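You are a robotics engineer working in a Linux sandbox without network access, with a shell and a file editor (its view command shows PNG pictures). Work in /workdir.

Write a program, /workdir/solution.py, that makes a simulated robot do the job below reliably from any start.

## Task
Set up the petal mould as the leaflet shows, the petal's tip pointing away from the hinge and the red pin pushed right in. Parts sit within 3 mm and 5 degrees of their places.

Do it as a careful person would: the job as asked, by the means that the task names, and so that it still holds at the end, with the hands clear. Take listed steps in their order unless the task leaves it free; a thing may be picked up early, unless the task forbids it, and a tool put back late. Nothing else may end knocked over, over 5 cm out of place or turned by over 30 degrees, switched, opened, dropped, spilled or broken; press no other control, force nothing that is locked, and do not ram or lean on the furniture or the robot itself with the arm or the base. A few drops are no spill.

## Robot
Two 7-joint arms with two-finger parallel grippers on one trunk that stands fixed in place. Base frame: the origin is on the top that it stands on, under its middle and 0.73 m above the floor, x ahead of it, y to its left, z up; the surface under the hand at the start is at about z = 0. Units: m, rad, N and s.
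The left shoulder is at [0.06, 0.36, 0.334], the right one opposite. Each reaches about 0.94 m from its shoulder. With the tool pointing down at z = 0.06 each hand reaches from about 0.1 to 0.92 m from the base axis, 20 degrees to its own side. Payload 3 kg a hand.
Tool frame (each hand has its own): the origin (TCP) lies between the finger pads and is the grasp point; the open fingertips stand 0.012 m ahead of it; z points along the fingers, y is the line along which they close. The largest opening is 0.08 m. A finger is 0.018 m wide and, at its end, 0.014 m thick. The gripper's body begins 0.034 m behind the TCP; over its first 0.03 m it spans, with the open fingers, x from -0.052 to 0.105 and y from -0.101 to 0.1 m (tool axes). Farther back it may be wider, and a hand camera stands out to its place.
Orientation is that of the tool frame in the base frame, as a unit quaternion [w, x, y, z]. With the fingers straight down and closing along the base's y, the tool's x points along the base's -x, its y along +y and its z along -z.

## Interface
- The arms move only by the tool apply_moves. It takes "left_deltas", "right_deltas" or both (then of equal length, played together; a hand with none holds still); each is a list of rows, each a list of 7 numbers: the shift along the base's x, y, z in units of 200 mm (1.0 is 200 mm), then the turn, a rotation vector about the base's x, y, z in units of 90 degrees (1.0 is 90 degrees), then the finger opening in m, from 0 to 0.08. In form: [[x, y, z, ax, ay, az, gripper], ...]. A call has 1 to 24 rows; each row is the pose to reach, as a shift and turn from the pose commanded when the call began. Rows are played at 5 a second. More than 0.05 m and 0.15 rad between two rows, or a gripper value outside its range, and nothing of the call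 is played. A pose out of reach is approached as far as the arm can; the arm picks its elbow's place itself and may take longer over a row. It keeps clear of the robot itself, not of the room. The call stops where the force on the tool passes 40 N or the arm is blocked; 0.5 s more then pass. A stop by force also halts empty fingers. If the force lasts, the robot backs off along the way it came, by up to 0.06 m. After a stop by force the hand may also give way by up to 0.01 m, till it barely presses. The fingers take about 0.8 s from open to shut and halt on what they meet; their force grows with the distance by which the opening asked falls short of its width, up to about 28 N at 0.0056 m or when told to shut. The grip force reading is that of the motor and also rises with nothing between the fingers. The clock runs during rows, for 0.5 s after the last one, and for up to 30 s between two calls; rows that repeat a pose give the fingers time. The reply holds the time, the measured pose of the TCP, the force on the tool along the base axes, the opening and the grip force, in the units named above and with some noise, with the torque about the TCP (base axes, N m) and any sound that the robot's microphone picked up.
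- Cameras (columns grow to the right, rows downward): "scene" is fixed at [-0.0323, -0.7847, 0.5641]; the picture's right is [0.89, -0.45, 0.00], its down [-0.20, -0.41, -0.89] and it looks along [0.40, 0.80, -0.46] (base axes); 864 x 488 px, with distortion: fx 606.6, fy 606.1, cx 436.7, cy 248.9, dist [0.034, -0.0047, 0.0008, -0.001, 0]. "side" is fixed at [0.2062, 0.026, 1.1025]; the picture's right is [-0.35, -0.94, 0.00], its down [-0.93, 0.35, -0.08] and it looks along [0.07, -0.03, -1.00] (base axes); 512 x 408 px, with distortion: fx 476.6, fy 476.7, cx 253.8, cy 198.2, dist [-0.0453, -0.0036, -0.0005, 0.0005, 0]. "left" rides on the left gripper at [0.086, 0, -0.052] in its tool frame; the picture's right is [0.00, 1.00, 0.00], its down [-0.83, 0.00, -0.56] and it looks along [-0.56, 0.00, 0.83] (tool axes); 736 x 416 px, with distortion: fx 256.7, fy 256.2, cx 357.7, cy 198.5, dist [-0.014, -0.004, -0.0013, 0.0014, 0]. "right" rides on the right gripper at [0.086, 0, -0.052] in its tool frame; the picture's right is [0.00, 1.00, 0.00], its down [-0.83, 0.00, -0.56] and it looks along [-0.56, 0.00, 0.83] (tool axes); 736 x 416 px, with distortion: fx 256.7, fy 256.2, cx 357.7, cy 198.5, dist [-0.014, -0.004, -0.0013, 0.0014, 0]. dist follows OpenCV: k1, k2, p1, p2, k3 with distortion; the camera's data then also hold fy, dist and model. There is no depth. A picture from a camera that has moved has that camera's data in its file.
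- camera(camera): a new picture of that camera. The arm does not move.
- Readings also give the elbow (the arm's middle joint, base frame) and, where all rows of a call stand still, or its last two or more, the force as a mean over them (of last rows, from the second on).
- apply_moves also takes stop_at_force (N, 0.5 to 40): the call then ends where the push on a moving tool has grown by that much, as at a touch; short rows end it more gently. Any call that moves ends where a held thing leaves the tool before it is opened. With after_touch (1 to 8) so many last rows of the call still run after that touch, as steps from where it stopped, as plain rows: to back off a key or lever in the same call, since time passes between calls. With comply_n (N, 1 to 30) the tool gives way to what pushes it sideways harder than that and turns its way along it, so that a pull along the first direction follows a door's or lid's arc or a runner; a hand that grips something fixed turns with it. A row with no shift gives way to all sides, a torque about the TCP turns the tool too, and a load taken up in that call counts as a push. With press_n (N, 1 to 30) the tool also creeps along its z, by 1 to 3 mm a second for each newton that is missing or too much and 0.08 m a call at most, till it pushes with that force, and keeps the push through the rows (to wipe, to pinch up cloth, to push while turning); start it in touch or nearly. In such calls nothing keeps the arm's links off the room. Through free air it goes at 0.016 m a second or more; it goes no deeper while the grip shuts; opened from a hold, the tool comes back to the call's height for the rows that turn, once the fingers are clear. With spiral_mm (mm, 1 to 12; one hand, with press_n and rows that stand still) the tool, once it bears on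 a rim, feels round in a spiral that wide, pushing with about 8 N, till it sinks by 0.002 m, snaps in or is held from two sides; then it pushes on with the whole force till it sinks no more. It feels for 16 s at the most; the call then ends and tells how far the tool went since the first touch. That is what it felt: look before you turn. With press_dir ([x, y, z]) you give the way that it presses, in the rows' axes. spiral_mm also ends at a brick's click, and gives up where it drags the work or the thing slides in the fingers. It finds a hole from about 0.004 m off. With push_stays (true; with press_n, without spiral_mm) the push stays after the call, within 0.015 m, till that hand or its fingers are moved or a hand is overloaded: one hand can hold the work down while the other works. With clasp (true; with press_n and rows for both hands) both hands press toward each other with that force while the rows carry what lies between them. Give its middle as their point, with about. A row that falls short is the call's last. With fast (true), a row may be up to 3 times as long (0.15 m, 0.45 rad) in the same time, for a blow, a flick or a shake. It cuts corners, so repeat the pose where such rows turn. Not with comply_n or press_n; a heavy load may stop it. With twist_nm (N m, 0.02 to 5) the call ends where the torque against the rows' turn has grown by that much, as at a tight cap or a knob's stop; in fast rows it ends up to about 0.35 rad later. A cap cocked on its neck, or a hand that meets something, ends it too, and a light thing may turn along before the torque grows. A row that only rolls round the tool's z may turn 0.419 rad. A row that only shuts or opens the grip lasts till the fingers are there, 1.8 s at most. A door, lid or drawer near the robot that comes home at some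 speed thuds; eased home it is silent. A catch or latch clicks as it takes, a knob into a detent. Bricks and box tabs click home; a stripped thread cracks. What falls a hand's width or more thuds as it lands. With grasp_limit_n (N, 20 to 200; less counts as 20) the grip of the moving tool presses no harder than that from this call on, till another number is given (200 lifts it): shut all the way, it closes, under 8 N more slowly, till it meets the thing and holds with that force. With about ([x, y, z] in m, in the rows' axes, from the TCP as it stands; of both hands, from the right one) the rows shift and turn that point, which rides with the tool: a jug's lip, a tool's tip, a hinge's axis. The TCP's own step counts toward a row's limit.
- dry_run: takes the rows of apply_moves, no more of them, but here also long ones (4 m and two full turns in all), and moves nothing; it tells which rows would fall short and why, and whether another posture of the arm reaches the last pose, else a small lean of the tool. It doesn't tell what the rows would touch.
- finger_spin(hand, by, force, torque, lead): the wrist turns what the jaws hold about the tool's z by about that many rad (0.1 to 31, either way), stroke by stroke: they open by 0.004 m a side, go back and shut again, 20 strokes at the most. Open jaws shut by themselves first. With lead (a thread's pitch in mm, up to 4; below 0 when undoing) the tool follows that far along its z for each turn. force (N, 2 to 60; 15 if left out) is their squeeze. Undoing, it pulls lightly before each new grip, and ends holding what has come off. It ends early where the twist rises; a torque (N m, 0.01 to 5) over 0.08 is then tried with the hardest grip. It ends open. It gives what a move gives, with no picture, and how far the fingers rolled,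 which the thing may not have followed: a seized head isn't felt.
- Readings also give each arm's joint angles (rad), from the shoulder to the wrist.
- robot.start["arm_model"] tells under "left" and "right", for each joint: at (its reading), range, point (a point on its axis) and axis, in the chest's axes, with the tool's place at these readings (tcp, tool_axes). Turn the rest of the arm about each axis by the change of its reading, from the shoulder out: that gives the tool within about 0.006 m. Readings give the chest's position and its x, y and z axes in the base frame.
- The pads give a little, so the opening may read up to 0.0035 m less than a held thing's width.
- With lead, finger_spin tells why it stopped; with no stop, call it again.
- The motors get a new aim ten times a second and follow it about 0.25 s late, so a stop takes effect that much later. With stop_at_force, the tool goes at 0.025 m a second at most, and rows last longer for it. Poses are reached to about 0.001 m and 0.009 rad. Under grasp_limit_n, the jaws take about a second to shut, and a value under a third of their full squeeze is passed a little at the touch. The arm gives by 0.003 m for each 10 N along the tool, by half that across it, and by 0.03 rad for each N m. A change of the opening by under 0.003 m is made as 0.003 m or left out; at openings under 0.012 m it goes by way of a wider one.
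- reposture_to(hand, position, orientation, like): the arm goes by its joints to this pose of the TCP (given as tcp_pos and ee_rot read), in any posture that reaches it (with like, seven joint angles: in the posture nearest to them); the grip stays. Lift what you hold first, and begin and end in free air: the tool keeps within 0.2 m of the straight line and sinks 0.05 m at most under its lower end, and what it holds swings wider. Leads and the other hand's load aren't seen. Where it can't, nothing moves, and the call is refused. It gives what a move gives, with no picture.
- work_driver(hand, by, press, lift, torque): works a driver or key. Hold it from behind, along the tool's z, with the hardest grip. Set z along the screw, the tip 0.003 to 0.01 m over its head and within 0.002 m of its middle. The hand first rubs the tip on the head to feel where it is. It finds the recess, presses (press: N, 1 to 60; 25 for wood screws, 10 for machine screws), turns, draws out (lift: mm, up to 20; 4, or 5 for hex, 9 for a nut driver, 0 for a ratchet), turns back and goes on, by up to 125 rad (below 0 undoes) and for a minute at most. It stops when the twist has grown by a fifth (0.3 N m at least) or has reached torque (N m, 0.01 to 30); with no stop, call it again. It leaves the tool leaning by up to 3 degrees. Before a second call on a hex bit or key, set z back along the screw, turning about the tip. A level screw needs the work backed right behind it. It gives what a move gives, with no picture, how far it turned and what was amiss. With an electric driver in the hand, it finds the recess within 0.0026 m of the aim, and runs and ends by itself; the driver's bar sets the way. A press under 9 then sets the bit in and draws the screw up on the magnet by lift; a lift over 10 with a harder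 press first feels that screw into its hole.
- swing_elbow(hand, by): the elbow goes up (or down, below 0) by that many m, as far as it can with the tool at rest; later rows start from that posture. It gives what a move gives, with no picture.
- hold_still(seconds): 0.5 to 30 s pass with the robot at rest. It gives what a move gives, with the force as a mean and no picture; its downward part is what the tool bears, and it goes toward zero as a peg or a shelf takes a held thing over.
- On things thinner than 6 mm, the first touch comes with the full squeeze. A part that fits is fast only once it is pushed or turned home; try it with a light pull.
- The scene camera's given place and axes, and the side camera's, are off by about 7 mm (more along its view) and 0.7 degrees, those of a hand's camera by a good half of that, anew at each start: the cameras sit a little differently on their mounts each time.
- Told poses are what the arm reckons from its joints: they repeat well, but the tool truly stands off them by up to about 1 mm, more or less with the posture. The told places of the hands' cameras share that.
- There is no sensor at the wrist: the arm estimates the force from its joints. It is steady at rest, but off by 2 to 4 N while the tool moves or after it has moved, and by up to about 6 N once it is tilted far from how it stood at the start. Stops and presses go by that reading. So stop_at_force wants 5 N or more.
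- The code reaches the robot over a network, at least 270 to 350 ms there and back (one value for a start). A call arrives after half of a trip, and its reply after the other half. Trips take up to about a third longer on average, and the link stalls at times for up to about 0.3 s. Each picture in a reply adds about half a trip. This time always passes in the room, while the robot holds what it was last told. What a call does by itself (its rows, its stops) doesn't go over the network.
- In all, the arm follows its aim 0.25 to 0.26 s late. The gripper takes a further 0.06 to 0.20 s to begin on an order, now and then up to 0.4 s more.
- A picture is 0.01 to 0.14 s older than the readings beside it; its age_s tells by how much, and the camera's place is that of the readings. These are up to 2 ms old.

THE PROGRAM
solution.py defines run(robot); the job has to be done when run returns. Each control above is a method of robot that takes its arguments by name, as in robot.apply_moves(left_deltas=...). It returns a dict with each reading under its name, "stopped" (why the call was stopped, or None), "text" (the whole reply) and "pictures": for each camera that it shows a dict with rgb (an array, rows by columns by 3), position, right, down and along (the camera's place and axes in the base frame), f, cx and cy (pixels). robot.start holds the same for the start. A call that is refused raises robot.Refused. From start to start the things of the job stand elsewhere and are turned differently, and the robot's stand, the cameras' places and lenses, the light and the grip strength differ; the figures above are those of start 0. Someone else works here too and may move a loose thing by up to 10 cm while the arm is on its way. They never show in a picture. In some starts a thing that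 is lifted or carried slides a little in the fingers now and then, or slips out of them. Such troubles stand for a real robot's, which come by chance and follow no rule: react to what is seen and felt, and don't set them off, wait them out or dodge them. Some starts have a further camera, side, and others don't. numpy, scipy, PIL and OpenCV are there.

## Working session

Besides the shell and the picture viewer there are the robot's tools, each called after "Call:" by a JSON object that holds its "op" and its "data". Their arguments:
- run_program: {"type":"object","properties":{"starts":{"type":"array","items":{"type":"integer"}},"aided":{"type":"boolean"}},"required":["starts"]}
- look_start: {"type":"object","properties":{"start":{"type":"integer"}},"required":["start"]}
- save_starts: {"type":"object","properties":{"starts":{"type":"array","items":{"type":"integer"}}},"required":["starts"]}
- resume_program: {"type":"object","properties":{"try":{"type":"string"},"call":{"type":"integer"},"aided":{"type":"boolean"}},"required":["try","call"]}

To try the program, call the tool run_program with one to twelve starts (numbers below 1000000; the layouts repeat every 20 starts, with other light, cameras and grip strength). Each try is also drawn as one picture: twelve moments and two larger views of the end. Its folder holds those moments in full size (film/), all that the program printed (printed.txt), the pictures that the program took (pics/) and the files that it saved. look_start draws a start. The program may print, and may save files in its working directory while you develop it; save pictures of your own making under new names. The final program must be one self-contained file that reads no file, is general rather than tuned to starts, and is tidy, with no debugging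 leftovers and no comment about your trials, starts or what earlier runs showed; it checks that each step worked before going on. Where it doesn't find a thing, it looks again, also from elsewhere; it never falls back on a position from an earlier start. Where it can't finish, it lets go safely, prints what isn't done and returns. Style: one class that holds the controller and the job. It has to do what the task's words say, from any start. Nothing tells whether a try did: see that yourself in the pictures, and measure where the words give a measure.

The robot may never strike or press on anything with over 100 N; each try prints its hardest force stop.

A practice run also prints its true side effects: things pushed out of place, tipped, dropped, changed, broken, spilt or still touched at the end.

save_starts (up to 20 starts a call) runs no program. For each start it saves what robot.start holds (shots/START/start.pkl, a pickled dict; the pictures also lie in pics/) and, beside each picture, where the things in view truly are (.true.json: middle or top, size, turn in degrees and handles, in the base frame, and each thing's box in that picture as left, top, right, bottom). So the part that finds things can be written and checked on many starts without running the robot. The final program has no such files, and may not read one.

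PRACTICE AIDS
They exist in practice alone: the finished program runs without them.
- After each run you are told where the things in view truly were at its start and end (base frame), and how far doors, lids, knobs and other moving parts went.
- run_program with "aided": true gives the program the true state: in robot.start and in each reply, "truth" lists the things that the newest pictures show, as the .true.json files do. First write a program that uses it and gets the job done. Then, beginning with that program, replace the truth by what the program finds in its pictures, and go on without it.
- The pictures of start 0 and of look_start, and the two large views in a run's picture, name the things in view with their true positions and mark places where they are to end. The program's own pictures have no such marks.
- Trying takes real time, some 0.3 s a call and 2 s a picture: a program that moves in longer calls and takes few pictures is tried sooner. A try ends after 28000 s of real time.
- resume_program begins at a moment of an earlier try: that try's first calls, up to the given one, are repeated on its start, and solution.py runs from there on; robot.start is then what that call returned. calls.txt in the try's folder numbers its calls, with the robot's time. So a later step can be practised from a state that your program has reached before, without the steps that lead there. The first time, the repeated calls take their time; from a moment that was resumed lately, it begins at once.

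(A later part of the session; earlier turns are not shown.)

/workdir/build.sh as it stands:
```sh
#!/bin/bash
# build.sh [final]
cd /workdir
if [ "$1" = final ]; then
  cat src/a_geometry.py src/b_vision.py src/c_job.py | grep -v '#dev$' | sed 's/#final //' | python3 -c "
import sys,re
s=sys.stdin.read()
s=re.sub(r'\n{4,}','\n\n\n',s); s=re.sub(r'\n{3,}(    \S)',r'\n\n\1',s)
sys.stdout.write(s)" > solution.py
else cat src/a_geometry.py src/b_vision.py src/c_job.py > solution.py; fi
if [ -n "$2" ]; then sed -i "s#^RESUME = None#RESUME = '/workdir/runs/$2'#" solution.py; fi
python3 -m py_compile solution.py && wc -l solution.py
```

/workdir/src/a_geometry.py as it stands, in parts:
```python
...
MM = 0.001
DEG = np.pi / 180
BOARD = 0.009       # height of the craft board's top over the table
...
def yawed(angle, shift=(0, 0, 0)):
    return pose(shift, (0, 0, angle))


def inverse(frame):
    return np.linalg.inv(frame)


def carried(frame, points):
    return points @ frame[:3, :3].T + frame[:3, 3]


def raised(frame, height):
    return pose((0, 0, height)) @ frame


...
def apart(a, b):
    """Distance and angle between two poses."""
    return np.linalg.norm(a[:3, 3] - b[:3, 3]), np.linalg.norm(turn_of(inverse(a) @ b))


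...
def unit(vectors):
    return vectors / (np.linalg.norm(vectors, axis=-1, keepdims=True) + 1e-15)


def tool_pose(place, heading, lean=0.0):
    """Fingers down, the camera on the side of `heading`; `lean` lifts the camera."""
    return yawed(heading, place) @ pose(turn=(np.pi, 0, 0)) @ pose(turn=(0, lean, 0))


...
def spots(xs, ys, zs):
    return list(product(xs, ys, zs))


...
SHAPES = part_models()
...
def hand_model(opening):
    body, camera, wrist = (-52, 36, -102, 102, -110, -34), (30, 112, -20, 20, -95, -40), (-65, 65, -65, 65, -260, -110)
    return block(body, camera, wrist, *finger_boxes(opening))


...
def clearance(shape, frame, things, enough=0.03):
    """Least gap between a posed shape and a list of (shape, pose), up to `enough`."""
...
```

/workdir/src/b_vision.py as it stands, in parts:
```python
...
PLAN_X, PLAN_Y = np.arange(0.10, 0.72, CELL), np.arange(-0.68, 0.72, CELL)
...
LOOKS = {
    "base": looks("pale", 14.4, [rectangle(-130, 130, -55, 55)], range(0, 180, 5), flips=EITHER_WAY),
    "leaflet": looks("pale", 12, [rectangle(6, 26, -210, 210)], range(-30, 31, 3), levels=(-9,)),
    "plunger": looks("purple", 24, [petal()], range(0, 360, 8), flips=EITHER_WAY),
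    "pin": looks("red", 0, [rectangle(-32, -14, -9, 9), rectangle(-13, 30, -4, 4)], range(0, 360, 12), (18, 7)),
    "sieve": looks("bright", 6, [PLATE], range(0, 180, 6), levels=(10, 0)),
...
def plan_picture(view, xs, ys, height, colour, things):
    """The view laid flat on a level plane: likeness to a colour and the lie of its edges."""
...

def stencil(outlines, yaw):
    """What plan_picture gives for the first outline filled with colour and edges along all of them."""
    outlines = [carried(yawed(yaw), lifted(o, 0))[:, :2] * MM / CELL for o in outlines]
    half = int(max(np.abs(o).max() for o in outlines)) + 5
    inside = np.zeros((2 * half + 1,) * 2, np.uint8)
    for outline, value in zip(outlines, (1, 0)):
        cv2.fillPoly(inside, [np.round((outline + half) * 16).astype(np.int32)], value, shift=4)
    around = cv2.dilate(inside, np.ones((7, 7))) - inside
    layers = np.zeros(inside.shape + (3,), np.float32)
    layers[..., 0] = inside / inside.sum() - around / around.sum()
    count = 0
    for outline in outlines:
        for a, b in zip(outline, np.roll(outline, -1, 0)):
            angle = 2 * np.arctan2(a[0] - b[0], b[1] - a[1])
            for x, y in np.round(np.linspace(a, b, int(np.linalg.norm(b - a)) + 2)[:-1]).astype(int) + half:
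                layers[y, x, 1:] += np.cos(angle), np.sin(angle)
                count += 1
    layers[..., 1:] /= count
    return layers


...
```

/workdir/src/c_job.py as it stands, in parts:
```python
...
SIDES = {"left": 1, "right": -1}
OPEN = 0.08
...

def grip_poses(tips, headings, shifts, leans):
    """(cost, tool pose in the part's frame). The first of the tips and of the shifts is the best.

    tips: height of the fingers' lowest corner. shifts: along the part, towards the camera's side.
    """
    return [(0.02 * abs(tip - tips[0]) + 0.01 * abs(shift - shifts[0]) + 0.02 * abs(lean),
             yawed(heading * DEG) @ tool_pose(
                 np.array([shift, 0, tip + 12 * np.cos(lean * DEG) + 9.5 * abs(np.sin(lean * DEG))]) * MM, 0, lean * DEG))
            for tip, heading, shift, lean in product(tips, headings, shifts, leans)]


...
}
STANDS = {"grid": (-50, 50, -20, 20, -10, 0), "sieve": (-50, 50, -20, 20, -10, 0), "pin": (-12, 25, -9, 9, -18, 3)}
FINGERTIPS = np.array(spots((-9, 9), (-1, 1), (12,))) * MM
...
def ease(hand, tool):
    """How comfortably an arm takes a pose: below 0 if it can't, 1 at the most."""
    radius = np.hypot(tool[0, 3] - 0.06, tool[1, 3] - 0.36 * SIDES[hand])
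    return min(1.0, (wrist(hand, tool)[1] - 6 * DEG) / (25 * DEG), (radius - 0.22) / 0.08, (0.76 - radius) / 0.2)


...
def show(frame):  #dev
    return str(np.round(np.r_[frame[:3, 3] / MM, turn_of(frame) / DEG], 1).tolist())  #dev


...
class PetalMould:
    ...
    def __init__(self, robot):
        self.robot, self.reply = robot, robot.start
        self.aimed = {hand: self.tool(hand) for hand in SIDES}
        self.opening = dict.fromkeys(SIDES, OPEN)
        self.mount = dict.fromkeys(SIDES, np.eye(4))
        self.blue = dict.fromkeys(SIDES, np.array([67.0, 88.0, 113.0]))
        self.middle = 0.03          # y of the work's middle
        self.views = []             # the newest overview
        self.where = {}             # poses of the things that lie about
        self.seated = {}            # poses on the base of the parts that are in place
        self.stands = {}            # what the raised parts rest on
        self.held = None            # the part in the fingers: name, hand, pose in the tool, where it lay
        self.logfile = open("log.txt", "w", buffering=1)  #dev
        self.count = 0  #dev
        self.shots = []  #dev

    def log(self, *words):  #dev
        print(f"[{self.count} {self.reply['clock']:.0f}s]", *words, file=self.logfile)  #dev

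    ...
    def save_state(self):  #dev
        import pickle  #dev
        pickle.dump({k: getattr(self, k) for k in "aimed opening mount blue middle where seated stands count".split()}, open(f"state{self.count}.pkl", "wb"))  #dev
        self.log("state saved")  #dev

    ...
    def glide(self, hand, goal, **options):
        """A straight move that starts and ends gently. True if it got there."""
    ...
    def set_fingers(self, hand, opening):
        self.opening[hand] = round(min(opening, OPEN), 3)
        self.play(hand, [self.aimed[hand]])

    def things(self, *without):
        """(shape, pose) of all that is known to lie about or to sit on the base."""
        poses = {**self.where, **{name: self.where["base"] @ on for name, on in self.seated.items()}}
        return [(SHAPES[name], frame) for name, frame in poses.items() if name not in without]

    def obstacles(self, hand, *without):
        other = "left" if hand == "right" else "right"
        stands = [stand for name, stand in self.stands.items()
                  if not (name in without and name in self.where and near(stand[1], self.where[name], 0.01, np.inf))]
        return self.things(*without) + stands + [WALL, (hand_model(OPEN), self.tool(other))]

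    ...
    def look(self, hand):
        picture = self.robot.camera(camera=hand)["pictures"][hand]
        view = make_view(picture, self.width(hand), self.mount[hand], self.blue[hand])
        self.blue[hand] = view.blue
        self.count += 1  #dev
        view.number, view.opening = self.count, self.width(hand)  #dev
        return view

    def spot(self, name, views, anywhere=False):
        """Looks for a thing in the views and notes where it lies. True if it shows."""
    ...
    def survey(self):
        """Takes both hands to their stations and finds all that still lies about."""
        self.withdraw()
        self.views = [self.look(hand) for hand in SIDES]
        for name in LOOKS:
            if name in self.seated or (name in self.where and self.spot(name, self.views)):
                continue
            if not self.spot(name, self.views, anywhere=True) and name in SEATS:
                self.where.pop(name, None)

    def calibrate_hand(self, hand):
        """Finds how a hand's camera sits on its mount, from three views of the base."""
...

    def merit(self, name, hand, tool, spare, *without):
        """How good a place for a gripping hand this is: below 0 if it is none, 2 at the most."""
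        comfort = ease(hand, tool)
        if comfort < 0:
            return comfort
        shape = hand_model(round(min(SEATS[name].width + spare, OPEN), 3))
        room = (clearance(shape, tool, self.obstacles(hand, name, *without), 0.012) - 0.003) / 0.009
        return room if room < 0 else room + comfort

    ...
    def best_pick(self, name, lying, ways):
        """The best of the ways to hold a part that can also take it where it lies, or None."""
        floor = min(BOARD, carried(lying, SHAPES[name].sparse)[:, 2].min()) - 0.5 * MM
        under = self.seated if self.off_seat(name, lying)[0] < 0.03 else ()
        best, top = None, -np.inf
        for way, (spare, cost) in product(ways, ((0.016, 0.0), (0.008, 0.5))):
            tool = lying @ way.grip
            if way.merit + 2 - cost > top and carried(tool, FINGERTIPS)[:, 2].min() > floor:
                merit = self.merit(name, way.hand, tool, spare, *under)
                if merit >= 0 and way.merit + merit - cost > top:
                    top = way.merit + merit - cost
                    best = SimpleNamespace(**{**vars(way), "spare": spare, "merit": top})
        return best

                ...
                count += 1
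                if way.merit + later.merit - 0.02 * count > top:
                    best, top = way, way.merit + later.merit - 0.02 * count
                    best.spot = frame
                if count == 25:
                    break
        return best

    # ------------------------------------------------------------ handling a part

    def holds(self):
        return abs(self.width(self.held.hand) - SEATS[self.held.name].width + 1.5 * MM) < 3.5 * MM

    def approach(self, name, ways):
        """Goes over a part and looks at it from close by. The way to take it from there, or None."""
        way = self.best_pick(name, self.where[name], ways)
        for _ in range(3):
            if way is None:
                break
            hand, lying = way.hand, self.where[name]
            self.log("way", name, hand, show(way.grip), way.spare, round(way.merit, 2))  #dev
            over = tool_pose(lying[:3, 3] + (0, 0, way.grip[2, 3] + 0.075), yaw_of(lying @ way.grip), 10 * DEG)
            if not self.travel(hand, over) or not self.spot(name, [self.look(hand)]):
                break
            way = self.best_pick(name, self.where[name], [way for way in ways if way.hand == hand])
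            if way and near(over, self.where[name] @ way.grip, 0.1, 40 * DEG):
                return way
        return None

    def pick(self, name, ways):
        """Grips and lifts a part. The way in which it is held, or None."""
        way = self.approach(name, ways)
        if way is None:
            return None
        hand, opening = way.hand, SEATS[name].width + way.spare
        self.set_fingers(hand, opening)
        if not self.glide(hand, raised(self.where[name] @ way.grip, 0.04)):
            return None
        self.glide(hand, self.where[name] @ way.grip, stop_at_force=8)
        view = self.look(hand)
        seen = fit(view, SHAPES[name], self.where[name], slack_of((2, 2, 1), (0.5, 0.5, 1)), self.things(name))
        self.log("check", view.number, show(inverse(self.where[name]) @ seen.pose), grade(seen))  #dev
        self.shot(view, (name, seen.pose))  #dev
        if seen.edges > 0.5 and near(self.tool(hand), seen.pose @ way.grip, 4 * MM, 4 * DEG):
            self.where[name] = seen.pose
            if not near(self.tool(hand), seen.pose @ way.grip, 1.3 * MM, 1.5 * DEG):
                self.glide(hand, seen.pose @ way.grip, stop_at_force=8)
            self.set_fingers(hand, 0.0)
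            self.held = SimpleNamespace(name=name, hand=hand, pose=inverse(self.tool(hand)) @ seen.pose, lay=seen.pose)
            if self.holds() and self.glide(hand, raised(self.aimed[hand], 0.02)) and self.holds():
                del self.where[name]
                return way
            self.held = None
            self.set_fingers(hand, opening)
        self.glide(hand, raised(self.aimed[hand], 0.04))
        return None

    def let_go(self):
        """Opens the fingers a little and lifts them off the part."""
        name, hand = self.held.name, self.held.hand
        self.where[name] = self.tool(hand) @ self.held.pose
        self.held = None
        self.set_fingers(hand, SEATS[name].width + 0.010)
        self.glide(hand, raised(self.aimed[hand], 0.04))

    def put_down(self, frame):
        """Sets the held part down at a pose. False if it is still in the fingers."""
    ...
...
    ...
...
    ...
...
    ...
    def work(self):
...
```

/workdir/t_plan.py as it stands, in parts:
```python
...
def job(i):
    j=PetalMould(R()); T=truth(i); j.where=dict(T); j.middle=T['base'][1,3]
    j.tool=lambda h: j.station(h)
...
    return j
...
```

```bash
        if not self.travel(hand, self.aim(spin, out + 0.008 * unit(out))):
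            return False
        for _ in range(3):
            view = self.look(hand)
            if not self.see_held(view):
                return False
            self.see_base(view)
            self.log("off", show(inverse(self.aim(spin, out) @ self.held.pose) @ view.tool @ self.held.pose))  #dev
            steady = near(view.tool, self.aim(spin, out + 0.008 * unit(out)), 2.5 * MM, 1.5 * DEG)
            if not self.glide(hand, self.aim(spin, out if steady else out + 0.008 * unit(out))):
                return False
            if steady:
                return True
        return False

    def insert(self, spin):
        """Puts the held part in its seat. True if it went all the way."""
        name, hand = self.held.name, self.held.hand
        out = SEATS[name].way_out
        for _ in range(3):
            if not self.line_up(spin):
                return False
            self.glide(hand, self.aim(spin, -1.2 * MM * unit(out)), stop_at_force=8)
            if not self.holds():
                return False
            view = self.look(hand)
            self.see_held(view)
            self.see_base(view)
            short = carried(inverse(self.where["base"]), (view.tool @ self.held.pose)[:3, 3]) - SEATS[name].pose[:3, 3]
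            self.log("short", np.round(short / MM, 1))  #dev
            if short @ unit(out) < 2 * MM:
                return True
            self.glide(hand, pose(self.where["base"][:3, :3] @ (out - short @ unit(out) * unit(out))) @ self.aimed[hand])
        return False

    def inspect(self, name, hand):
        """Looks at a part from above the mould. True if it sits in its seat."""
        heading = yaw_of(self.where["base"]) + (np.pi if hand == "left" else 0)
        height = max(0.135, self.goal(name)[2, 3] + 0.09)
        place = self.goal(name)[:3, 3] * (1, 1, 0) + (0, 0, height)
        if self.opening[hand] < OPEN:
            self.set_fingers(hand, OPEN)
        if not self.travel(hand, tool_pose(place, heading, 10 * DEG)):
            return False
        view = self.look(hand)
        if not self.see_base(view):
            return False
        starts = [self.where[name] @ yawed(flip) for flip in LOOKS[name].flips]
        results = [fit(view, SHAPES[name], start, slack_of((2, 2, 2), (1, 1, 2)), self.things(name)) for start in starts]
        seen = max(results, key=lambda result: result.rank)
        gap, angle = self.off_seat(name, seen.pose)
        self.log("inspect", name, view.number, show(inverse(self.goal(name)) @ seen.pose), grade(seen), [round(r.rank, 2) for r in results])  #dev
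        self.shot(view, (name, seen.pose))  #dev
        if seen.rank < FOUND:
            return False
        self.where[name] = seen.pose
        if gap > 2.5 * MM or (angle > 3 * DEG and name != "weight"):
            return False
        self.seated[name] = inverse(self.where["base"]) @ self.where.pop(name)
        return True

    # ------------------------------------------------------------ the job

    def make_room(self, name):
        """Moves a part that can't be taken as it lies, or else its nearest neighbour, to a handy spot."""
        loose = [other for other in SEATS if other in self.where]
        loose.sort(key=lambda other: other != name and 1 + clearance(SHAPES[name], self.where[name], [(SHAPES[other], self.where[other])], 0.2))
        for other in loose[:3]:
            way = self.way_aside(other)
            if way:
                self.log("aside", other, show(way.spot))  #dev
                if self.pick(other, [way]) and not self.put_down(way.spot):
                    self.put_down(self.held.lay)
                return
        raise RuntimeError(f"there is no room to take the {name}")

    def fit_part(self, name):
        for _ in range(7):
            self.save_state()  #dev
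            if name not in self.where:
                raise RuntimeError(f"the {name} was not found")
            ways = self.ways_in(name)
            if not self.best_pick(name, self.where[name], ways):
                self.make_room(name)
            elif way := self.pick(name, ways):
                if self.insert(way.spin):
                    self.let_go()
                    self.inspect(name, way.hand)
                elif self.holds():
                    self.put_down(self.held.lay)
                else:
                    self.let_go()
            if self.held:
                raise RuntimeError(f"the {name} could not be put down")
            self.survey()
            if name in self.seated:
                return
        raise RuntimeError(f"the {name} could not be put in")

    def work(self):
        try:
            if RESUME:  #dev
                import pickle  #dev
                vars(self).update(pickle.load(open(RESUME, "rb")))  #dev
                self.survey()  #dev
            else:  #dev
                self.prepare()  #dev
            #final self.prepare()
            for name in SEATS:
                if name not in self.seated:
                    self.fit_part(name)
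        except (RuntimeError, self.robot.Refused) as trouble:
            print("Not done:", trouble)


RESUME = None  #dev


def run(robot):
    PetalMould(robot).work()
'''
open('src/c_job.py','w').write(c)
s=open('build.sh').read()
s=s.replace("grep -v '#dev$' |","grep -v '#dev$' | sed 's/#final //' |")
s=s.replace("python3 -m py_compile","if [ -n \"$2\" ]; then sed -i \"s#^RESUME = None#RESUME = '/workdir/runs/$2'#\" solution.py; fi\npython3 -m py_compile")
open('build.sh','w').write(s)
EOF
cat > t_plan.py <<'EOF'
from dev import *
import sys
class R: start={'clock':0,**{h+'_tcp_pos':[0,0,0] for h in SIDES},**{h+'_ee_rot':[0,0,1,0] for h in SIDES}}
def job(i):
    j=PetalMould(R()); T=truth(i); j.where=dict(T); j.middle=T['base'][1,3]
    j.tool=lambda h: j.station(h)
    j.stands={name: (block(box), j.where[name]) for name, box in STANDS.items()}
    return j
def fake_views(j):
    vs=[]
    for h in SIDES:
        cam=j.station(h)@CAMERA_IN_TOOL
        p=dict(position=cam[:3,3],right=cam[:3,0],down=cam[:3,1],along=cam[:3,2],f=256.7,cx=357.7,cy=198.5,rgb=np.full((416,736,3),(160,120,70),np.uint8))
        v=make_view(p,0.08,np.eye(4),np.array([67.,88,113]))
        im=p['rgb']
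        cv2.fillConvexPoly(im,project(v,lifted(rectangle(0.18,0.52,j.middle-0.415,j.middle+0.405),BOARD)).astype(np.int32),(63,84,109))
        for sh,f in j.things()+list(j.stands.values()):
            if sh is not SHAPES['leaflet']: cv2.fillConvexPoly(im,cv2.convexHull(project(v,carried(f,sh.sparse)).astype(np.int32)),(200,200,200))
        vs.append(make_view(p,0.08,np.eye(4),np.array([67.,88,113])))
    j.views=vs
def desc(w): return f'{w.hand[0]} h{np.degrees(yaw_of(w.grip)):.0f} x{w.grip[0,3]*1000:.0f} z{w.grip[2,3]*1000:.0f} l{np.degrees(np.arcsin(w.grip[2,0])):.0f} s{w.spare*1000:.0f} m{w.merit:.1f}'
if __name__=='__main__':
  for i in range(20):
    j=job(i); s=''; t=time.time()
    for n in SEATS:
        for k in range(3):
            w=j.best_pick(n,j.where[n],j.ways_in(n))
            if w: break
            fake_views(j)
            def pick(o,ways):
                global s
                s+=f'\n     ASIDE {o} {desc(ways[0])} {show(j.where[o])} -> {show(ways[0].spot)}\n    '; j.where[o]=ways[0].spot
            j.pick=pick
            try: j.make_room(n)
            except RuntimeError as e: s+=' !!'+str(e); break
        if not w or w.merit<3 or k: s+=f' | {n[:3]} '+('NONE' if w is None else desc(w))
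        j.seated[n]=SEATS[n].pose; del j.where[n]
    print(i,s,f'{time.time()-t:.0f}s')
EOF
./build.sh; python3 t_plan.py
```

```text
1169 solution.py
0  | gri l h180 x26 z14 l10 s16 m2.9 | sie r h0 x14 z13 l0 s8 m2.6
     ASIDE deckle l h0 x0 z16 l0 s16 m4.0 [527. 335.   8. 148.   0.] -> [420. 215.   9.   0.   0.]
     | dec l h180 x26 z17 l10 s16 m3.4
     ASIDE weight r h120 x0 z16 l0 s16 m4.0 [ 387. -123.    9.  161.    0.] -> [ 340. -145.    9.   30.    0.]
    
     ASIDE weight r h120 x0 z16 l0 s16 m4.0 [ 340. -145.    9.   30.    0.] -> [ 300. -185.    9.   30.    0.]
    
     ASIDE weight r h120 x0 z16 l0 s16 m4.0 [ 300. -185.    9.   30.    0.] -> [ 340. -145.    9.   30.    0.]
     | pin NONE 16s
1  | gri l h180 x26 z14 l10 s16 m2.9
     ASIDE deckle l h0 x-14 z16 l0 s16 m3.7 [489. 360.   9. 126.   0.] -> [ 280. -185.    9.   30.    0.]
     | dec r h0 x14 z16 l0 s16 m3.8
     ASIDE weight l h60 x0 z16 l0 s16 m4.0 [485. 226.   9. 119.   0.] -> [480. 275.   9.  90.   0.]
    
     ASIDE weight l h75 x0 z16 l0 s16 m4.0 [480. 275.   9.  90.   0.] -> [440. 235.   9.  60.   0.]
    
     ASIDE weight l h75 x0 z16 l0 s16 m4.0 [440. 235.   9.  60.   0.] -> [400. 195.   9.  30.   0.]
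     | pin NONE 13s
2  | gri l h180 x26 z14 l10 s16 m2.9 | plu l h15 x0 z42 l10 s16 m2.2
     ASIDE weight r h-90 x0 z16 l0 s16 m4.0 [390.  10.   9.  81.   0.] -> [440.  15.   9.   0.   0.]
    
     ASIDE weight r h-45 x0 z16 l0 s16 m4.0 [440.  15.   9.   0.   0.] -> [400.  55.   9.  30.   0.]
    
     ASIDE weight l h-15 x0 z16 l0 s16 m4.0 [400.  55.   9.  30.   0.] -> [440.  15.   9.  60.   0.]
     | pin NONE 14s
3  | gri l h180 x26 z14 l10 s16 m2.9
     ASIDE deckle l h0 x-14 z16 l0 s16 m3.5 [510. 326.   9. 134.   0.] -> [ 280. -235.    9.   30.    0.]
     | dec r h0 x14 z16 l0 s16 m3.4
     ASIDE lever r h180 x-26 z15 l0 s16 m4.0 [ 463. -294.    9.   66.    0.] -> [ 360. -215.    9.    0.    0.]
     | lev r h0 x26 z15 l0 s16 m4.0
     ASIDE weight r h-165 x0 z16 l0 s16 m4.0 [413. -20.   9. 148.   0.] -> [460. -35.   9.   0.   0.]
    
     ASIDE weight r h-165 x0 z16 l0 s16 m4.0 [460. -35.   9.   0.   0.] -> [420.   5.   9.  30.   0.]
    
     ASIDE weight l h-30 x0 z16 l0 s16 m4.0 [420.   5.   9.  30.   0.] -> [380. -35.   9.  30.   0.]
     | pin NONE 21s
4  | gri l h180 x26 z14 l10 s16 m2.9 | sie r h0 x26 z13 l0 s16 m3.0 | dec l h180 x26 z17 l10 s16 m2.9
     ASIDE weight r h-75 x0 z16 l0 s16 m4.0 [ 389. -128.    9.  -14.    0.] -> [ 340. -145.    9.    0.    0.]
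    
     ASIDE weight r h150 x0 z16 l0 s16 m4.0 [ 340. -145.    9.    0.    0.] -> [ 300. -185.    9.   30.    0.]
    
     ASIDE weight r h120 x0 z16 l0 s16 m4.0 [ 300. -185.    9.   30.    0.] -> [ 340. -145.    9.   30.    0.]
     | pin NONE 14s
5  | gri l h0 x-26 z14 l10 s16 m2.7
     ASIDE lever r h180 x-26 z15 l0 s16 m4.0 [ 480. -205.    9.   76.    0.] -> [ 360. -165.    9.    0.    0.]
     | lev r h0 x26 z15 l0 s16 m4.0
     ASIDE weight l h75 x0 z16 l0 s16 m4.0 [416. -10.   9. -99.   0.] -> [460.  15.   9. 120.   0.]
    
     ASIDE weight l h75 x0 z16 l0 s16 m4.0 [460.  15.   9. 120.   0.] -> [420.  55.   9.  60.   0.]
    
     ASIDE weight l h-30 x0 z16 l0 s16 m4.0 [420.  55.   9.  60.   0.] -> [380.  15.   9.  30.   0.]
     | pin NONE 17s
6  | gri l h180 x26 z14 l10 s16 m2.9
     ASIDE deckle l h0 x-14 z16 l0 s16 m3.4 [523. 318.   9. -11.   0.] -> [ 280. -185.    9.   30.    0.]
     | dec r h0 x14 z16 l0 s16 m3.8
     ASIDE weight l h180 x0 z16 l0 s16 m4.0 [ 372.  157.    9. -169.    0.] -> [ 400.  115.    9. -150.    0.]
    
     ASIDE weight l h135 x0 z16 l0 s16 m4.0 [ 400.  115.    9. -150.    0.] -> [440.  75.   9.  30.   0.]
    
     ASIDE weight l h-60 x0 z16 l0 s16 m4.0 [440.  75.   9.  30.   0.] -> [400.  35.   9.  60.   0.]
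     | pin NONE 14s
7  | gri l h180 x26 z14 l10 s16 m2.9
     ASIDE weight l h180 x0 z16 l0 s16 m4.0 [431. 240.   9. -94.   0.] -> [480. 235.   9.   0.   0.]
    
     ASIDE weight l h165 x0 z16 l0 s16 m4.0 [480. 235.   9.   0.   0.] -> [440. 195.   9.  30.   0.]
    
     ASIDE weight l h15 x0 z16 l0 s16 m4.0 [440. 195.   9.  30.   0.] -> [400. 155.   9.  30.   0.]
     | pin NONE 9s
8 
     ASIDE plunger l h0 x0 z41 l0 s16 m4.0 [ 437.   90.    9. -153.    0.] -> [440. 155.   9.   0.   0.]
    
     ASIDE plunger l h0 x0 z41 l0 s16 m4.0 [440. 155.   9.   0.   0.] -> [440.  95.   9.   0.   0.]
    
     ASIDE plunger l h0 x0 z41 l0 s16 m4.0 [440.  95.   9.   0.   0.] -> [440. 155.   9.   0.   0.]
     | gri NONE | dec l h180 x26 z17 l10 s16 m2.4
     ASIDE weight r h-30 x0 z16 l0 s16 m4.0 [ 418.   -7.    9. -102.    0.] -> [380.  35.   9.  30.   0.]
    
     ASIDE weight l h-30 x0 z16 l0 s16 m3.9 [380.  35.   9.  30.   0.] -> [420.  -5.   9. 120.   0.]
    
     ASIDE weight l h-150 x0 z16 l0 s16 m4.0 [420.  -5.   9. 120.   0.] -> [380.  35.   9. 150.   0.]
     | pin NONE 21s
9  | gri l h180 x26 z14 l10 s16 m2.9
     ASIDE weight r h120 x0 z16 l0 s16 m4.0 [ 402. -146.    9.   74.    0.] -> [ 440. -185.    9.   30.    0.]
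    
     ASIDE weight r h120 x0 z16 l0 s16 m4.0 [ 440. -185.    9.   30.    0.] -> [ 400. -145.    9.   30.    0.]
    
     ASIDE weight r h120 x0 z16 l0 s16 m4.0 [ 400. -145.    9.   30.    0.] -> [ 440. -185.    9.   30.    0.]
     | pin NONE 14s
10  | gri l h180 x26 z14 l10 s16 m2.9
     ASIDE deckle l h0 x-14 z16 l0 s16 m3.7 [484. 333.   9. 143.   0.] -> [ 280. -185.    9.   30.    0.]
     | dec r h0 x14 z16 l0 s16 m3.8
     ASIDE weight l h-165 x0 z16 l0 s16 m4.0 [380.  38.   9. 165.   0.] -> [420.  75.   9.  30.   0.]
    
     ASIDE weight l h-30 x0 z16 l0 s16 m4.0 [420.  75.   9.  30.   0.] -> [380.  35.   9.  30.   0.]
    
     ASIDE weight l h-30 x0 z16 l0 s16 m3.9 [380.  35.   9.  30.   0.] -> [420.  -5.   9. 120.   0.]
     | pin NONE 16s
11  | gri l h180 x26 z14 l10 s16 m2.9
     ASIDE weight r h165 x0 z16 l0 s16 m4.0 [ 410. -137.    9.  121.    0.] -> [ 360. -145.    9.    0.    0.]
    
     ASIDE weight r h-90 x0 z16 l0 s16 m4.0 [ 360. -145.    9.    0.    0.] -> [ 300. -145.    9.    0.    0.]
    
     ASIDE weight l h-60 x0 z16 l0 s16 m3.9 [ 300. -145.    9.    0.    0.] -> [ 260. -185.    9.   60.    0.]
     | pin NONE 14s
12  | gri l h0 x-26 z14 l10 s16 m2.7
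     ASIDE lever r h180 x-40 z15 l0 s16 m3.9 [ 443. -200.    9.   87.    0.] -> [ 320. -165.    9.  180.    0.]
     | lev r h0 x26 z15 l0 s16 m4.0
     ASIDE weight l h-165 x0 z16 l0 s16 m4.0 [406. -15.   9. 144.   0.] -> [400.  35.   9. 180.   0.]
    
     ASIDE weight r h-165 x0 z16 l0 s16 m4.0 [400.  35.   9. 180.   0.] -> [440.  -5.   9. 120.   0.]
    
     ASIDE weight l h-75 x0 z16 l0 s16 m4.0 [440.  -5.   9. 120.   0.] -> [400.  35.   9.  60.   0.]
     | pin NONE 16s
13  | gri l h180 x26 z14 l10 s16 m2.9
     ASIDE deckle l h0 x0 z16 l0 s16 m4.0 [494. 335.   9. -96.   0.] -> [420. 215.   9.   0.   0.]
     | dec l h180 x26 z17 l10 s16 m3.4
     ASIDE weight l h165 x0 z16 l0 s16 m4.0 [ 394.  -23.    9. -180.    0.] -> [400.  35.   9. 180.   0.]
    
     ASIDE weight r h-165 x0 z16 l0 s16 m4.0 [400.  35.   9. 180.   0.] -> [440.  -5.   9.  30.   0.]
    
     ASIDE weight r h-75 x0 z16 l0 s16 m4.0 [440.  -5.   9.  30.   0.] -> [400.  35.   9.  60.   0.]
     | pin NONE 17s
14  | gri l h0 x-26 z14 l10 s16 m2.7
     ASIDE weight r h-105 x0 z16 l0 s16 m3.2 [487. -11.   9. -70.   0.] -> [460.  35.   9. -60.   0.]
    
     ASIDE weight r h-120 x0 z16 l0 s16 m3.9 [460.  35.   9. -60.   0.] -> [420.  -5.   9.  30.   0.]
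    
     ASIDE weight l h-60 x0 z16 l0 s16 m4.0 [420.  -5.   9.  30.   0.] -> [380.  35.   9.  60.   0.]
     | pin NONE 13s
15  | gri l h180 x26 z14 l10 s16 m2.9
     ASIDE weight l h-90 x0 z16 l0 s16 m4.0 [403.   7.   9.  81.   0.] -> [420.  55.   9.  60.   0.]
    
     ASIDE weight l h-30 x0 z16 l0 s16 m4.0 [420.  55.   9.  60.   0.] -> [380.  15.   9.  30.   0.]
    
     ASIDE weight l h-30 x0 z16 l0 s16 m4.0 [380.  15.   9.  30.   0.] -> [420.  55.   9.  30.   0.]
     | pin NONE 14s
16  | gri l h0 x-26 z14 l10 s16 m2.9 | lev r h180 x-40 z15 l0 s16 m2.1
     ASIDE weight r h0 x0 z16 l0 s16 m4.0 [364. -45.   9. -83.   0.] -> [420. -45.   9.   0.   0.]
    
     ASIDE weight r h150 x0 z16 l0 s16 m4.0 [420. -45.   9.   0.   0.] -> [380.  -5.   9.  30.   0.]
    
     ASIDE weight r h150 x0 z16 l0 s16 m4.0 [380.  -5.   9.  30.   0.] -> [340. -45.   9. 120.   0.]
     | pin NONE 14s
17  | gri l h180 x26 z14 l10 s16 m2.9
     ASIDE weight l h0 x0 z16 l0 s16 m4.0 [401.  31.   9.  10.   0.] -> [440.  -5.   9.  60.   0.]
    
     ASIDE weight l h-15 x0 z16 l0 s16 m4.0 [440.  -5.   9.  60.   0.] -> [400.  35.   9.  30.   0.]
    
     ASIDE weight l h-15 x0 z16 l0 s16 m4.0 [400.  35.   9.  30.   0.] -> [440.  -5.   9.  60.   0.]
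     | pin NONE 14s
18  | gri l h180 x26 z14 l10 s16 m2.9 | dec r h0 x26 z17 l10 s16 m1.4
     ASIDE weight r h180 x0 z16 l0 s16 m4.0 [ 326. -145.    9.   87.    0.] -> [ 380. -145.    9.    0.    0.]
    
     ASIDE weight r h-90 x0 z16 l0 s16 m4.0 [ 380. -145.    9.    0.    0.] -> [ 320. -145.    9.    0.    0.]
    
     ASIDE weight l h-45 x0 z16 l0 s16 m3.8 [ 320. -145.    9.    0.    0.] -> [ 280. -185.    9.   30.    0.]
     | pin NONE 14s
19  | gri l h0 x-26 z14 l10 s16 m2.9
     ASIDE weight l h165 x0 z16 l0 s16 m4.0 [ 379.    9.    9. -164.    0.] -> [420.  45.   9.  60.   0.]
    
     ASIDE weight r h-150 x0 z16 l0 s16 m3.9 [420.  45.   9.  60.   0.] -> [380.  85.   9. 150.   0.]
    
     ASIDE weight l h-150 x0 z16 l0 s16 m4.0 [380.  85.   9. 150.   0.] -> [420.  45.   9. 120.   0.]
     | pin NONE 14s
```

```bash
cd /workdir && python3 - <<'EOF'
c=open('src/c_job.py').read()
i=c.index('def grip_poses'); j=c.index('STANDS =')
c=c[:i]+'''def grips(width, tips, headings, shifts, leans=(0,), aside=0, cost=0.0):
    """Tool poses in a part's frame, each with its width and cost. The first of the tips and shifts is the best.

    tips: heights of the fingers' lowest corner. shifts: along the part, towards the camera's side.
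    """
    found = []
    for tip, heading, shift, lean in product(tips, headings, shifts, leans):
        height = tip + 12 * np.cos(lean * DEG) + 9.5 * abs(np.sin(lean * DEG))
        found.append(SimpleNamespace(
            pose=yawed(heading * DEG) @ tool_pose(np.array([shift, aside, height]) * MM, 0, lean * DEG), width=width * MM,
            cost=cost + 0.02 * abs(tip - tips[0]) + 0.01 * abs(shift - shifts[0]) + 0.02 * abs(lean)))
    return found


def seat(place, way_out, holds, spare_holds=(), spins=(0,), yaw=0.0):
    """A part's place on the base, the move that frees it of its guides, and how it can be held.

    spare_holds: grips that only serve to move it aside. spins: turns about the vertical that leave it as it is.
    """
    return SimpleNamespace(pose=yawed(yaw, np.array(place) * MM), way_out=np.array(way_out) * MM, grips=holds,
                           all_grips=[*holds, *spare_holds], spins=[yawed(spin * DEG) for spin in spins])


ROUND, ENDS, ALONG = range(0, 360, 15), (0, 180), (0, 14, -14, 26, -26)
SEATS = {
    "grid": seat((5, 0, 20), (0, 0, 30), grips(56, (-2.5, 0.8), ENDS, ALONG, (0, 10)),
                 grips(56, (0.8,), ENDS, (40, -40), cost=0.5), ENDS),
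    "sieve": seat((5, 0, 28), (0, 0, 22), grips(56, (0.8,), ENDS, ALONG + (-30,)),
                  grips(56, (0.8,), ENDS, (40, -40), cost=0.5), ENDS),
    "deckle": seat((5, 0, 34), (0, 0, 16), grips(56, (4,), ENDS, ALONG, (0, 10)),
                   grips(56, (4,), ENDS, (0, 20, -20, 45, -45), (0, -10), cost=0.5)
                   + grips(6.5, (4,), ENDS, (0,), aside=24.8, cost=1) + grips(6.5, (4,), ENDS, (0,), aside=-24.8, cost=1)),
    "plunger": seat((5, 0, 34), (0, 0, 26), grips(18, (29,), ROUND, (0,), (0, 10))),
    "lever": seat((-7.6, 0, 82), (0, 0, 32), grips(16, (3,), ENDS, (26, 40, 12), (0, 10)),
                  grips(16, (3,), ENDS, (0, -25, 55, -55, 75, -75), cost=0.3)),
    "pin": seat((-99.7, -2.6, 92), (0, -52, 0), grips(18, (-8,), (180,), (26,)),
                grips(18, (-8,), (0,), (-24,), cost=0.5), yaw=np.pi / 2),
    "weight": seat((85.4, 0, 102), (0, 0, 30), grips(44, (4,), ROUND, (0,)), spins=ROUND),
}
'''+c[j:]
c=c.replace("(radius - 0.22) / 0.08","(radius - 0.29) / 0.02")
c=c.replace("        self.views = []             # the newest overview\n","        self.board = None           # the board's least and greatest x and y\n")
c=c.replace('"aimed opening mount blue middle where','"aimed opening mount blue middle board where')
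c=c.replace('''        self.views = [self.look(hand) for hand in SIDES]
        for name in LOOKS:
            if name in self.seated or (name in self.where and self.spot(name, self.views)):
                continue
            if not self.spot(name, self.views, anywhere=True) and name in SEATS:
                self.where.pop(name, None)
''','''        views = [self.look(hand) for hand in SIDES]
        for name in LOOKS:
            if name in self.seated or (name in self.where and self.spot(name, views)):
                continue
            if not self.spot(name, views, anywhere=True) and name in SEATS:
                self.where.pop(name, None)
        return views
''')
c=c.replace('''        self.survey()
        self.stands =''','''        self.board = board_extent(self.survey())
        self.log("board", self.board)  #dev
        self.stands =''')
i=c.index('    def merit('); j=c.index('    # ------------------------------------------------------------ handling')
c=c[:i]+'''    def merit(self, hand, tool, opening, *without):
        """How good a place for a gripping hand this is: below 0 if it is none, 2 at the most."""
        comfort = min(ease(hand, tool), ((tool[1, 3] - self.middle) * SIDES[hand] + 0.3) / 0.2)
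        if comfort < 0:
            return comfort
        shape = hand_model(round(min(opening, OPEN), 3))
        room = (clearance(shape, tool, self.obstacles(hand, *without), 0.012) - 0.003) / 0.009
        return room if room < 0 else room + comfort

    def goal(self, name):
        return self.where["base"] @ SEATS[name].pose

    def off_seat(self, name, frame):
        """Distance and angle of a pose from the part's seat."""
        return min((apart(self.goal(name) @ spin, frame) for spin in SEATS[name].spins), key=lambda gap: gap[1])

    def ways_in(self, name):
        """The ways to hold a part as it is put in its seat."""
        goal = self.where["base"] @ pose(3 * MM * unit(SEATS[name].way_out)) @ SEATS[name].pose
        ways, known = [], {}
        for hand, grip in product(SIDES, SEATS[name].grips):
            options = []
            for spin in SEATS[name].spins:
                tool = goal @ spin @ grip.pose
                key = (hand, (np.round(tool, 5) + 0.0).tobytes())
                if key not in known:
                    known[key] = self.merit(hand, tool, grip.width + 0.010, name, *self.seated)
                options.append((known[key], (inverse(self.where["base"]) @ tool)[0, 0], spin))
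            merit, _, spin = max(options, key=lambda option: option[:2])
            if merit >= 0:
                ways.append(SimpleNamespace(hand=hand, grip=grip, spin=spin, merit=merit - grip.cost))
        return sorted(ways, key=lambda way: -way.merit)

    def best_pick(self, name, lying, ways):
        """The best of the ways to hold a part that can also take it where it lies, or None."""
        floor = min(BOARD, carried(lying, SHAPES[name].sparse)[:, 2].min()) - 0.5 * MM
        under = self.seated if self.off_seat(name, lying)[0] < 0.03 else ()
        best, top = None, -np.inf
        for way, (spare, cost) in product(ways, ((0.016, 0.0), (0.008, 0.5))):
            tool, opening = lying @ way.grip.pose, way.grip.width + spare
            if way.merit + 2 - cost > top and carried(tool, FINGERTIPS)[:, 2].min() > floor:
                merit = self.merit(way.hand, tool, opening, name, *under)
                if merit >= 0 and way.merit + merit - cost > top:
                    top = way.merit + merit - cost
                    best = SimpleNamespace(**{**vars(way), "opening": opening, "merit": top})
        return best

    def free_spots(self, name, around):
        """Poses on the board with room about them, the nearest to a pose first."""
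        shape, (low, high) = SHAPES[name], self.board
        places = spots(np.arange(low[0], high[0], 0.02), np.arange(low[1], high[1], 0.02), (BOARD - shape.sparse[:, 2].min(),))
        for place in sorted(places, key=lambda place: np.linalg.norm(place - around[:3, 3])):
            for yaw in np.arange(0, 360, 30) * DEG:
                frame = yawed(yaw, place)
                outline = carried(frame, 0.8 * shape.sparse)[:, :2]
                if ((outline > low) & (outline < high)).all() and clearance(shape, frame, self.things(name)) > 0.025 \\
                        and clearance(shape, frame, self.stands.values()) > 0.008:
                    yield frame

    def way_aside(self, name, away_from=None):
        """A way to move a part to a spot from which it can be put in its seat, or None."""
        lying, ways_in = self.where[name], self.ways_in(name)
        picks = [self.best_pick(name, lying, [SimpleNamespace(hand=hand, grip=grip, merit=-grip.cost)])
                 for hand, grip in product(SIDES, SEATS[name].all_grips)]
        picks = sorted(filter(None, picks), key=lambda way: -way.merit)
        best, top = None, -np.inf
        for frame in self.free_spots(name, lying) if picks else ():
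            cost = 5 * apart(frame, lying)[0]
            if picks[0].merit + 2 + ways_in[0].merit + 2 - cost < top + 0.5:
                break
            if away_from and clearance(SHAPES[name], frame, [(SHAPES[away_from], self.where[away_from])], 0.05) < 0.05:
                continue
            later = self.best_pick(name, frame, ways_in)
            way = later and self.best_pick(name, frame, picks)
            if way and way.merit + later.merit - cost - 0.1 * apart(frame, lying)[1] > top:
                best, top = way, way.merit + later.merit - cost - 0.1 * apart(frame, lying)[1]
                best.spot = frame
        return best

'''+c[j:]
k=c.index('    # ------------------------------------------------------------ handling')
h=c[k:]
h=h.replace("SEATS[self.held.name].width","self.held.width").replace("way.grip","way.grip.pose").replace("way.spare, round","way.opening, round")
h=h.replace("hand, opening = way.hand, SEATS[name].width + way.spare","hand, opening = way.hand, way.opening")
h=h.replace("self.held = SimpleNamespace(name=name, hand=hand, pose=inverse(self.tool(hand)) @ seen.pose, lay=seen.pose)","self.held = SimpleNamespace(name=name, hand=hand, width=way.grip.width, lay=seen.pose,\n                                        pose=inverse(self.tool(hand)) @ seen.pose)")
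h=h.replace('''        name, hand = self.held.name, self.held.hand
        self.where[name] = self.tool(hand) @ self.held.pose
        self.held = None
        self.set_fingers(hand, SEATS[name].width + 0.010)
        self.glide(hand, raised(self.aimed[hand], 0.04))
''','''        held, self.held = self.held, None
        self.where[held.name] = self.tool(held.hand) @ held.pose
        self.set_fingers(held.hand, held.width + 0.010)
        self.glide(held.hand, raised(self.aimed[held.hand], 0.04))
''')
h=h.replace("way = self.way_aside(other)","way = self.way_aside(other, None if other == name else name)")
c=c[:k]+h
open('src/c_job.py','w').write(c)
b=open('src/b_vision.py').read()
b=b.replace('''def stencil(''','''def board_extent(views):
    """The least and the greatest (x, y) of the blue board."""
    blue = np.max([plan_picture(view, PLAN_X, PLAN_Y, BOARD, "blue", ())[..., 0] for view in views], axis=0)
    rows, columns = np.nonzero(cv2.erode(blue, np.ones((5, 5))) > 0.8)
    return np.percentile(np.c_[PLAN_X[columns], PLAN_Y[rows]], (0.3, 99.7), axis=0)


def stencil(''')
open('src/b_vision.py','w').write(b)
t=open('t_plan.py').read()
i=t.index('def fake_views'); j=t.index('def desc')
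t=t[:i]+t[j:]
t=t.replace("            fake_views(j)\n","").replace("    return j\n","    j.board=np.array([[0.187,j.middle-0.408],[0.513,j.middle+0.398]])\n    return j\n").replace("w.grip","w.grip.pose").replace("s{w.spare*1000:.0f}","o{w.opening*1000:.0f}")
t=t.replace("\\n     ASIDE","  ASIDE").replace("\\n    '","'").replace("w.merit<3 or","w.merit<2.6 or")
open('t_plan.py','w').write(t)
EOF
./build.sh; python3 t_plan.py | cut -c1-330
```

```text
1188 solution.py
0   ASIDE deckle l h0 x0 z16 l0 o72 m4.0 [527. 335.   8. 148.   0.] -> [487. 347.   9.  90.   0.] | dec l h180 x26 z17 l10 o72 m3.5 1s
1   ASIDE deckle l h0 x0 z16 l0 o72 m4.0 [489. 360.   9. 126.   0.] -> [487. 367.   9.  90.   0.] | dec l h180 x26 z17 l10 o72 m3.5 0s
2  | plu r h90 x0 z41 l0 o34 m2.0 1s
3   ASIDE deckle l h0 x0 z16 l0 o72 m4.0 [510. 326.   9. 134.   0.] -> [487. 317.   9.  90.   0.] | dec l h180 x26 z17 l10 o72 m3.3  ASIDE lever r h180 x-26 z15 l0 o32 m4.0 [ 463. -294.    9.   66.    0.] -> [ 447. -303.    9.  120.    0.] | lev r h0 x26 z15 l0 o32 m4.0 1s
4  0s
5   ASIDE lever r h180 x-26 z15 l0 o32 m4.0 [ 480. -205.    9.   76.    0.] -> [ 447. -233.    9.  120.    0.] | lev r h0 x26 z15 l0 o32 m4.0 | pin r h180 x-26 z4 l0 o34 m2.2 1s
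6   ASIDE deckle l h180 x-26 z16 l0 o72 m3.7 [523. 318.   9. -11.   0.] -> [487. 367.   9. -90.   0.] | dec l h180 x26 z17 l10 o72 m3.5 1s
7  0s
8   ASIDE plunger l h0 x0 z41 l0 o34 m4.0 [ 437.   90.    9. -153.    0.] -> [447.  87.   9.   0.   0.]  ASIDE plunger l h0 x0 z41 l0 o34 m4.0 [447.  87.   9.   0.   0.] -> [447.  87.   9.   0.   0.]  ASIDE plunger l h0 x0 z41 l0 o34 m4.0 [447.  87.   9.   0.   0.] -> [447.  87.   9.   0.   0.] | gri NONE | dec l h180 x26 z17 l1
9  0s
10   ASIDE deckle l h0 x0 z16 l0 o72 m4.0 [484. 333.   9. 143.   0.] -> [487. 347.   9.  90.   0.] | dec l h180 x26 z17 l10 o72 m3.5 1s
11  0s
12   ASIDE lever r h180 x-40 z15 l0 o32 m3.9 [ 443. -200.    9.   87.    0.] -> [ 427. -193.    9.  120.    0.] | lev r h0 x26 z15 l0 o32 m4.0 | pin r h180 x-26 z4 l0 o34 m2.2 1s
13  | dec l h180 x14 z17 l10 o72 m2.2 | pin r h180 x-26 z4 l0 o34 m2.3 0s
14  1s
15  0s
16  | lev r h180 x-40 z15 l0 o32 m2.1 0s
17  0s
18  | dec r h0 x26 z17 l10 o72 m1.4 0s
19  0s
```

```bash
cd /workdir && python3 - <<'EOF'
from t_plan import *
j=job(8)
for n in ('grid','deckle','leaflet'): print(n,show(j.where[n]))
print(clearance(SHAPES['grid'],j.where['grid'],[(SHAPES['deckle'],j.where['deckle'])]))
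for n in ('grid','deckle'):
  for g in SEATS[n].all_grips:
    if g.width<0.02 or (n=='grid' and abs(g.pose[2,0])<0.01 and g.pose[0,0]>0):
        tool=j.where[n]@g.pose
        print(n,show(g.pose),round(ease('left',tool),2),[round(1000*clearance(hand_model(g.width+0.008),tool,[(SHAPES[o],j.where[o])]),1) for o in ('grid','deckle','leaflet')])
EOF
```

```text
grid [365. 320.  19. -90.   0.]
deckle [438. 328.   9.  88.   0.]
leaflet [535.51 119.68   0.5   -1.     0.  ]
0.014574092074290248
grid [  0.    0.    9.5   0.  180. ] 0.62 [np.float64(4.0), np.float64(-2.1), 30.0]
grid [ 14.    0.    9.5   0.  180. ] 0.52 [np.float64(4.0), np.float64(-2.5), 30.0]
grid [-14.    0.    9.5   0.  180. ] 0.73 [np.float64(4.0), np.float64(-1.6), 30.0]
grid [ 26.    0.    9.5   0.  180. ] 0.43 [np.float64(4.0), np.float64(-2.9), 30.0]
grid [-26.    0.    9.5   0.  180. ] 0.77 [np.float64(4.0), np.float64(-1.2), 30.0]
grid [  0.    0.   12.8   0.  180. ] 0.62 [np.float64(4.0), np.float64(-2.0), 30.0]
grid [ 14.    0.   12.8   0.  180. ] 0.52 [np.float64(4.0), np.float64(-2.5), 30.0]
grid [-14.    0.   12.8   0.  180. ] 0.73 [np.float64(4.0), np.float64(-1.5), 30.0]
grid [ 26.    0.   12.8   0.  180. ] 0.43 [np.float64(4.0), np.float64(-2.9), 30.0]
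grid [-26.    0.   12.8   0.  180. ] 0.77 [np.float64(4.0), np.float64(-1.1), 30.0]
grid [ 40.    0.   12.8   0.  180. ] 0.33 [np.float64(4.0), np.float64(-3.4), 30.0]
grid [-40.    0.   12.8   0.  180. ] 0.75 [np.float64(4.0), np.float64(-0.6), 30.0]
deckle [  0.   24.8  16.    0.  180. ] 1.0 [np.float64(-1.9), np.float64(-7.3), 30.0]
deckle [ -0.  -24.8  16.  180.  180. ] 0.81 [30.0, np.float64(-7.3), np.float64(-1.5)]
deckle [  0.  -24.8  16.    0.  180. ] 1.0 [30.0, np.float64(-7.3), np.float64(-1.5)]
deckle [  0.   24.8  16.  180.  180. ] 0.8 [np.float64(-1.9), np.float64(-7.3), 30.0]
```

```bash
cd /workdir && python3 - <<'EOF'
c=open('src/c_job.py').read()
c=c.replace("aside=-24.8, cost=1)),","aside=-24.8, cost=1)\n                   + grips(14.4, (4,), (90,), (0,), aside=62.8, cost=1.3) + grips(14.4, (4,), (270,), (0,), aside=-62.8, cost=1.3)),")
i=c.index('    def make_room'); j=c.index('    def work(')
c=c[:i]+'''    def make_room(self, name, neighbours):
        """Moves a part that is awkward to take, or else a neighbour of it, to a handy spot. False if it can't."""
        gaps = {other: clearance(SHAPES[name], self.where[name], [(SHAPES[other], self.where[other])], 0.08)
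                for other in SEATS if neighbours and other in self.where and other != name}
        for other in [name] + sorted((other for other in gaps if gaps[other] < 0.08), key=gaps.get):
            way = self.way_aside(other, None if other == name else name)
            if way:
                self.log("aside", other, show(way.spot))  #dev
                if self.pick(other, [way]) and not self.put_down(way.spot):
                    self.put_down(self.held.lay)
                return True
        return False

    def fit_part(self, name):
        for attempt in range(8):
            self.save_state()  #dev
            if name not in self.where:
                raise RuntimeError(f"the {name} was not found")
            ways = self.ways_in(name)
            way = self.best_pick(name, self.where[name], ways)
            if way is None:
                if not self.make_room(name, neighbours=True):
                    raise RuntimeError(f"there is no room to take the {name}")
            elif attempt == 0 and way.merit < ways[0].merit + 0.7 and self.make_room(name, neighbours=False):
                pass
            elif way := self.pick(name, ways):
                if self.insert(way.spin):
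                    self.let_go()
                    self.inspect(name, way.hand)
                elif self.holds():
                    self.put_down(self.held.lay)
                else:
                    self.let_go()
            if self.held:
                raise RuntimeError(f"the {name} could not be put down")
            self.survey()
            if name in self.seated:
                return
        raise RuntimeError(f"the {name} could not be put in")

'''+c[j:]
open('src/c_job.py','w').write(c)
t=open('t_plan.py').read()
t=t.replace("            if w: break\n","            if w and (k or w.merit>=j.ways_in(n)[0].merit+0.7): break\n").replace("j.make_room(n)","j.make_room(n,w is None)")
open('t_plan.py','w').write(t)
EOF
./build.sh; python3 t_plan.py | cut -c1-250 | grep -E "^(2|5|8|12|13|16|18) "
```

```text
1193 solution.py
2   ASIDE plunger l h15 x0 z42 l10 o34 m2.3 [ 313.  206.    9. -173.    0.] -> [347. 227.   9. 180.   0.] | plu l h-150 x0 z41 l0 o34 m4.0 3s
5   ASIDE lever r h180 x-26 z15 l0 o32 m4.0 [ 480. -205.    9.   76.    0.] -> [ 447. -233.    9.  120.    0.] | lev r h0 x26 z15 l0 o32 m4.0 | pin r h180 x-26 z4 l0 o34 m2.2 1s
8   ASIDE deckle l h90 x-63 z16 l0 o30 m2.4 [438. 328.   9.  88.   0.] -> [ 427. -133.    9.    0.    0.] | gri l h180 x26 z14 l10 o72 m3.0 | pin r h180 x-26 z4 l0 o34 m2.3 5s
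12   ASIDE lever r h180 x-40 z15 l0 o32 m3.9 [ 443. -200.    9.   87.    0.] -> [ 427. -193.    9.  120.    0.] | lev r h0 x26 z15 l0 o32 m4.0 | pin r h180 x-26 z4 l0 o34 m2.2 1s
13   ASIDE deckle l h180 x0 z16 l0 o72 m4.0 [494. 335.   9. -96.   0.] -> [487. 347.   9. -90.   0.] | dec l h180 x26 z17 l10 o72 m3.5 | pin r h180 x-26 z4 l0 o34 m2.3 1s
16   ASIDE lever r h0 x-25 z15 l0 o32 m2.7 [ 511. -173.    9.  143.    0.] -> [ 487. -173.    9.  -90.    0.] | lev r h0 x26 z15 l0 o32 m4.0 1s
18   ASIDE deckle l h180 x-14 z16 l0 o72 m3.9 [465. 300.   9. -90.   0.] -> [467. 347.   9. -90.   0.] | dec l h180 x26 z17 l10 o72 m3.5 2s
```

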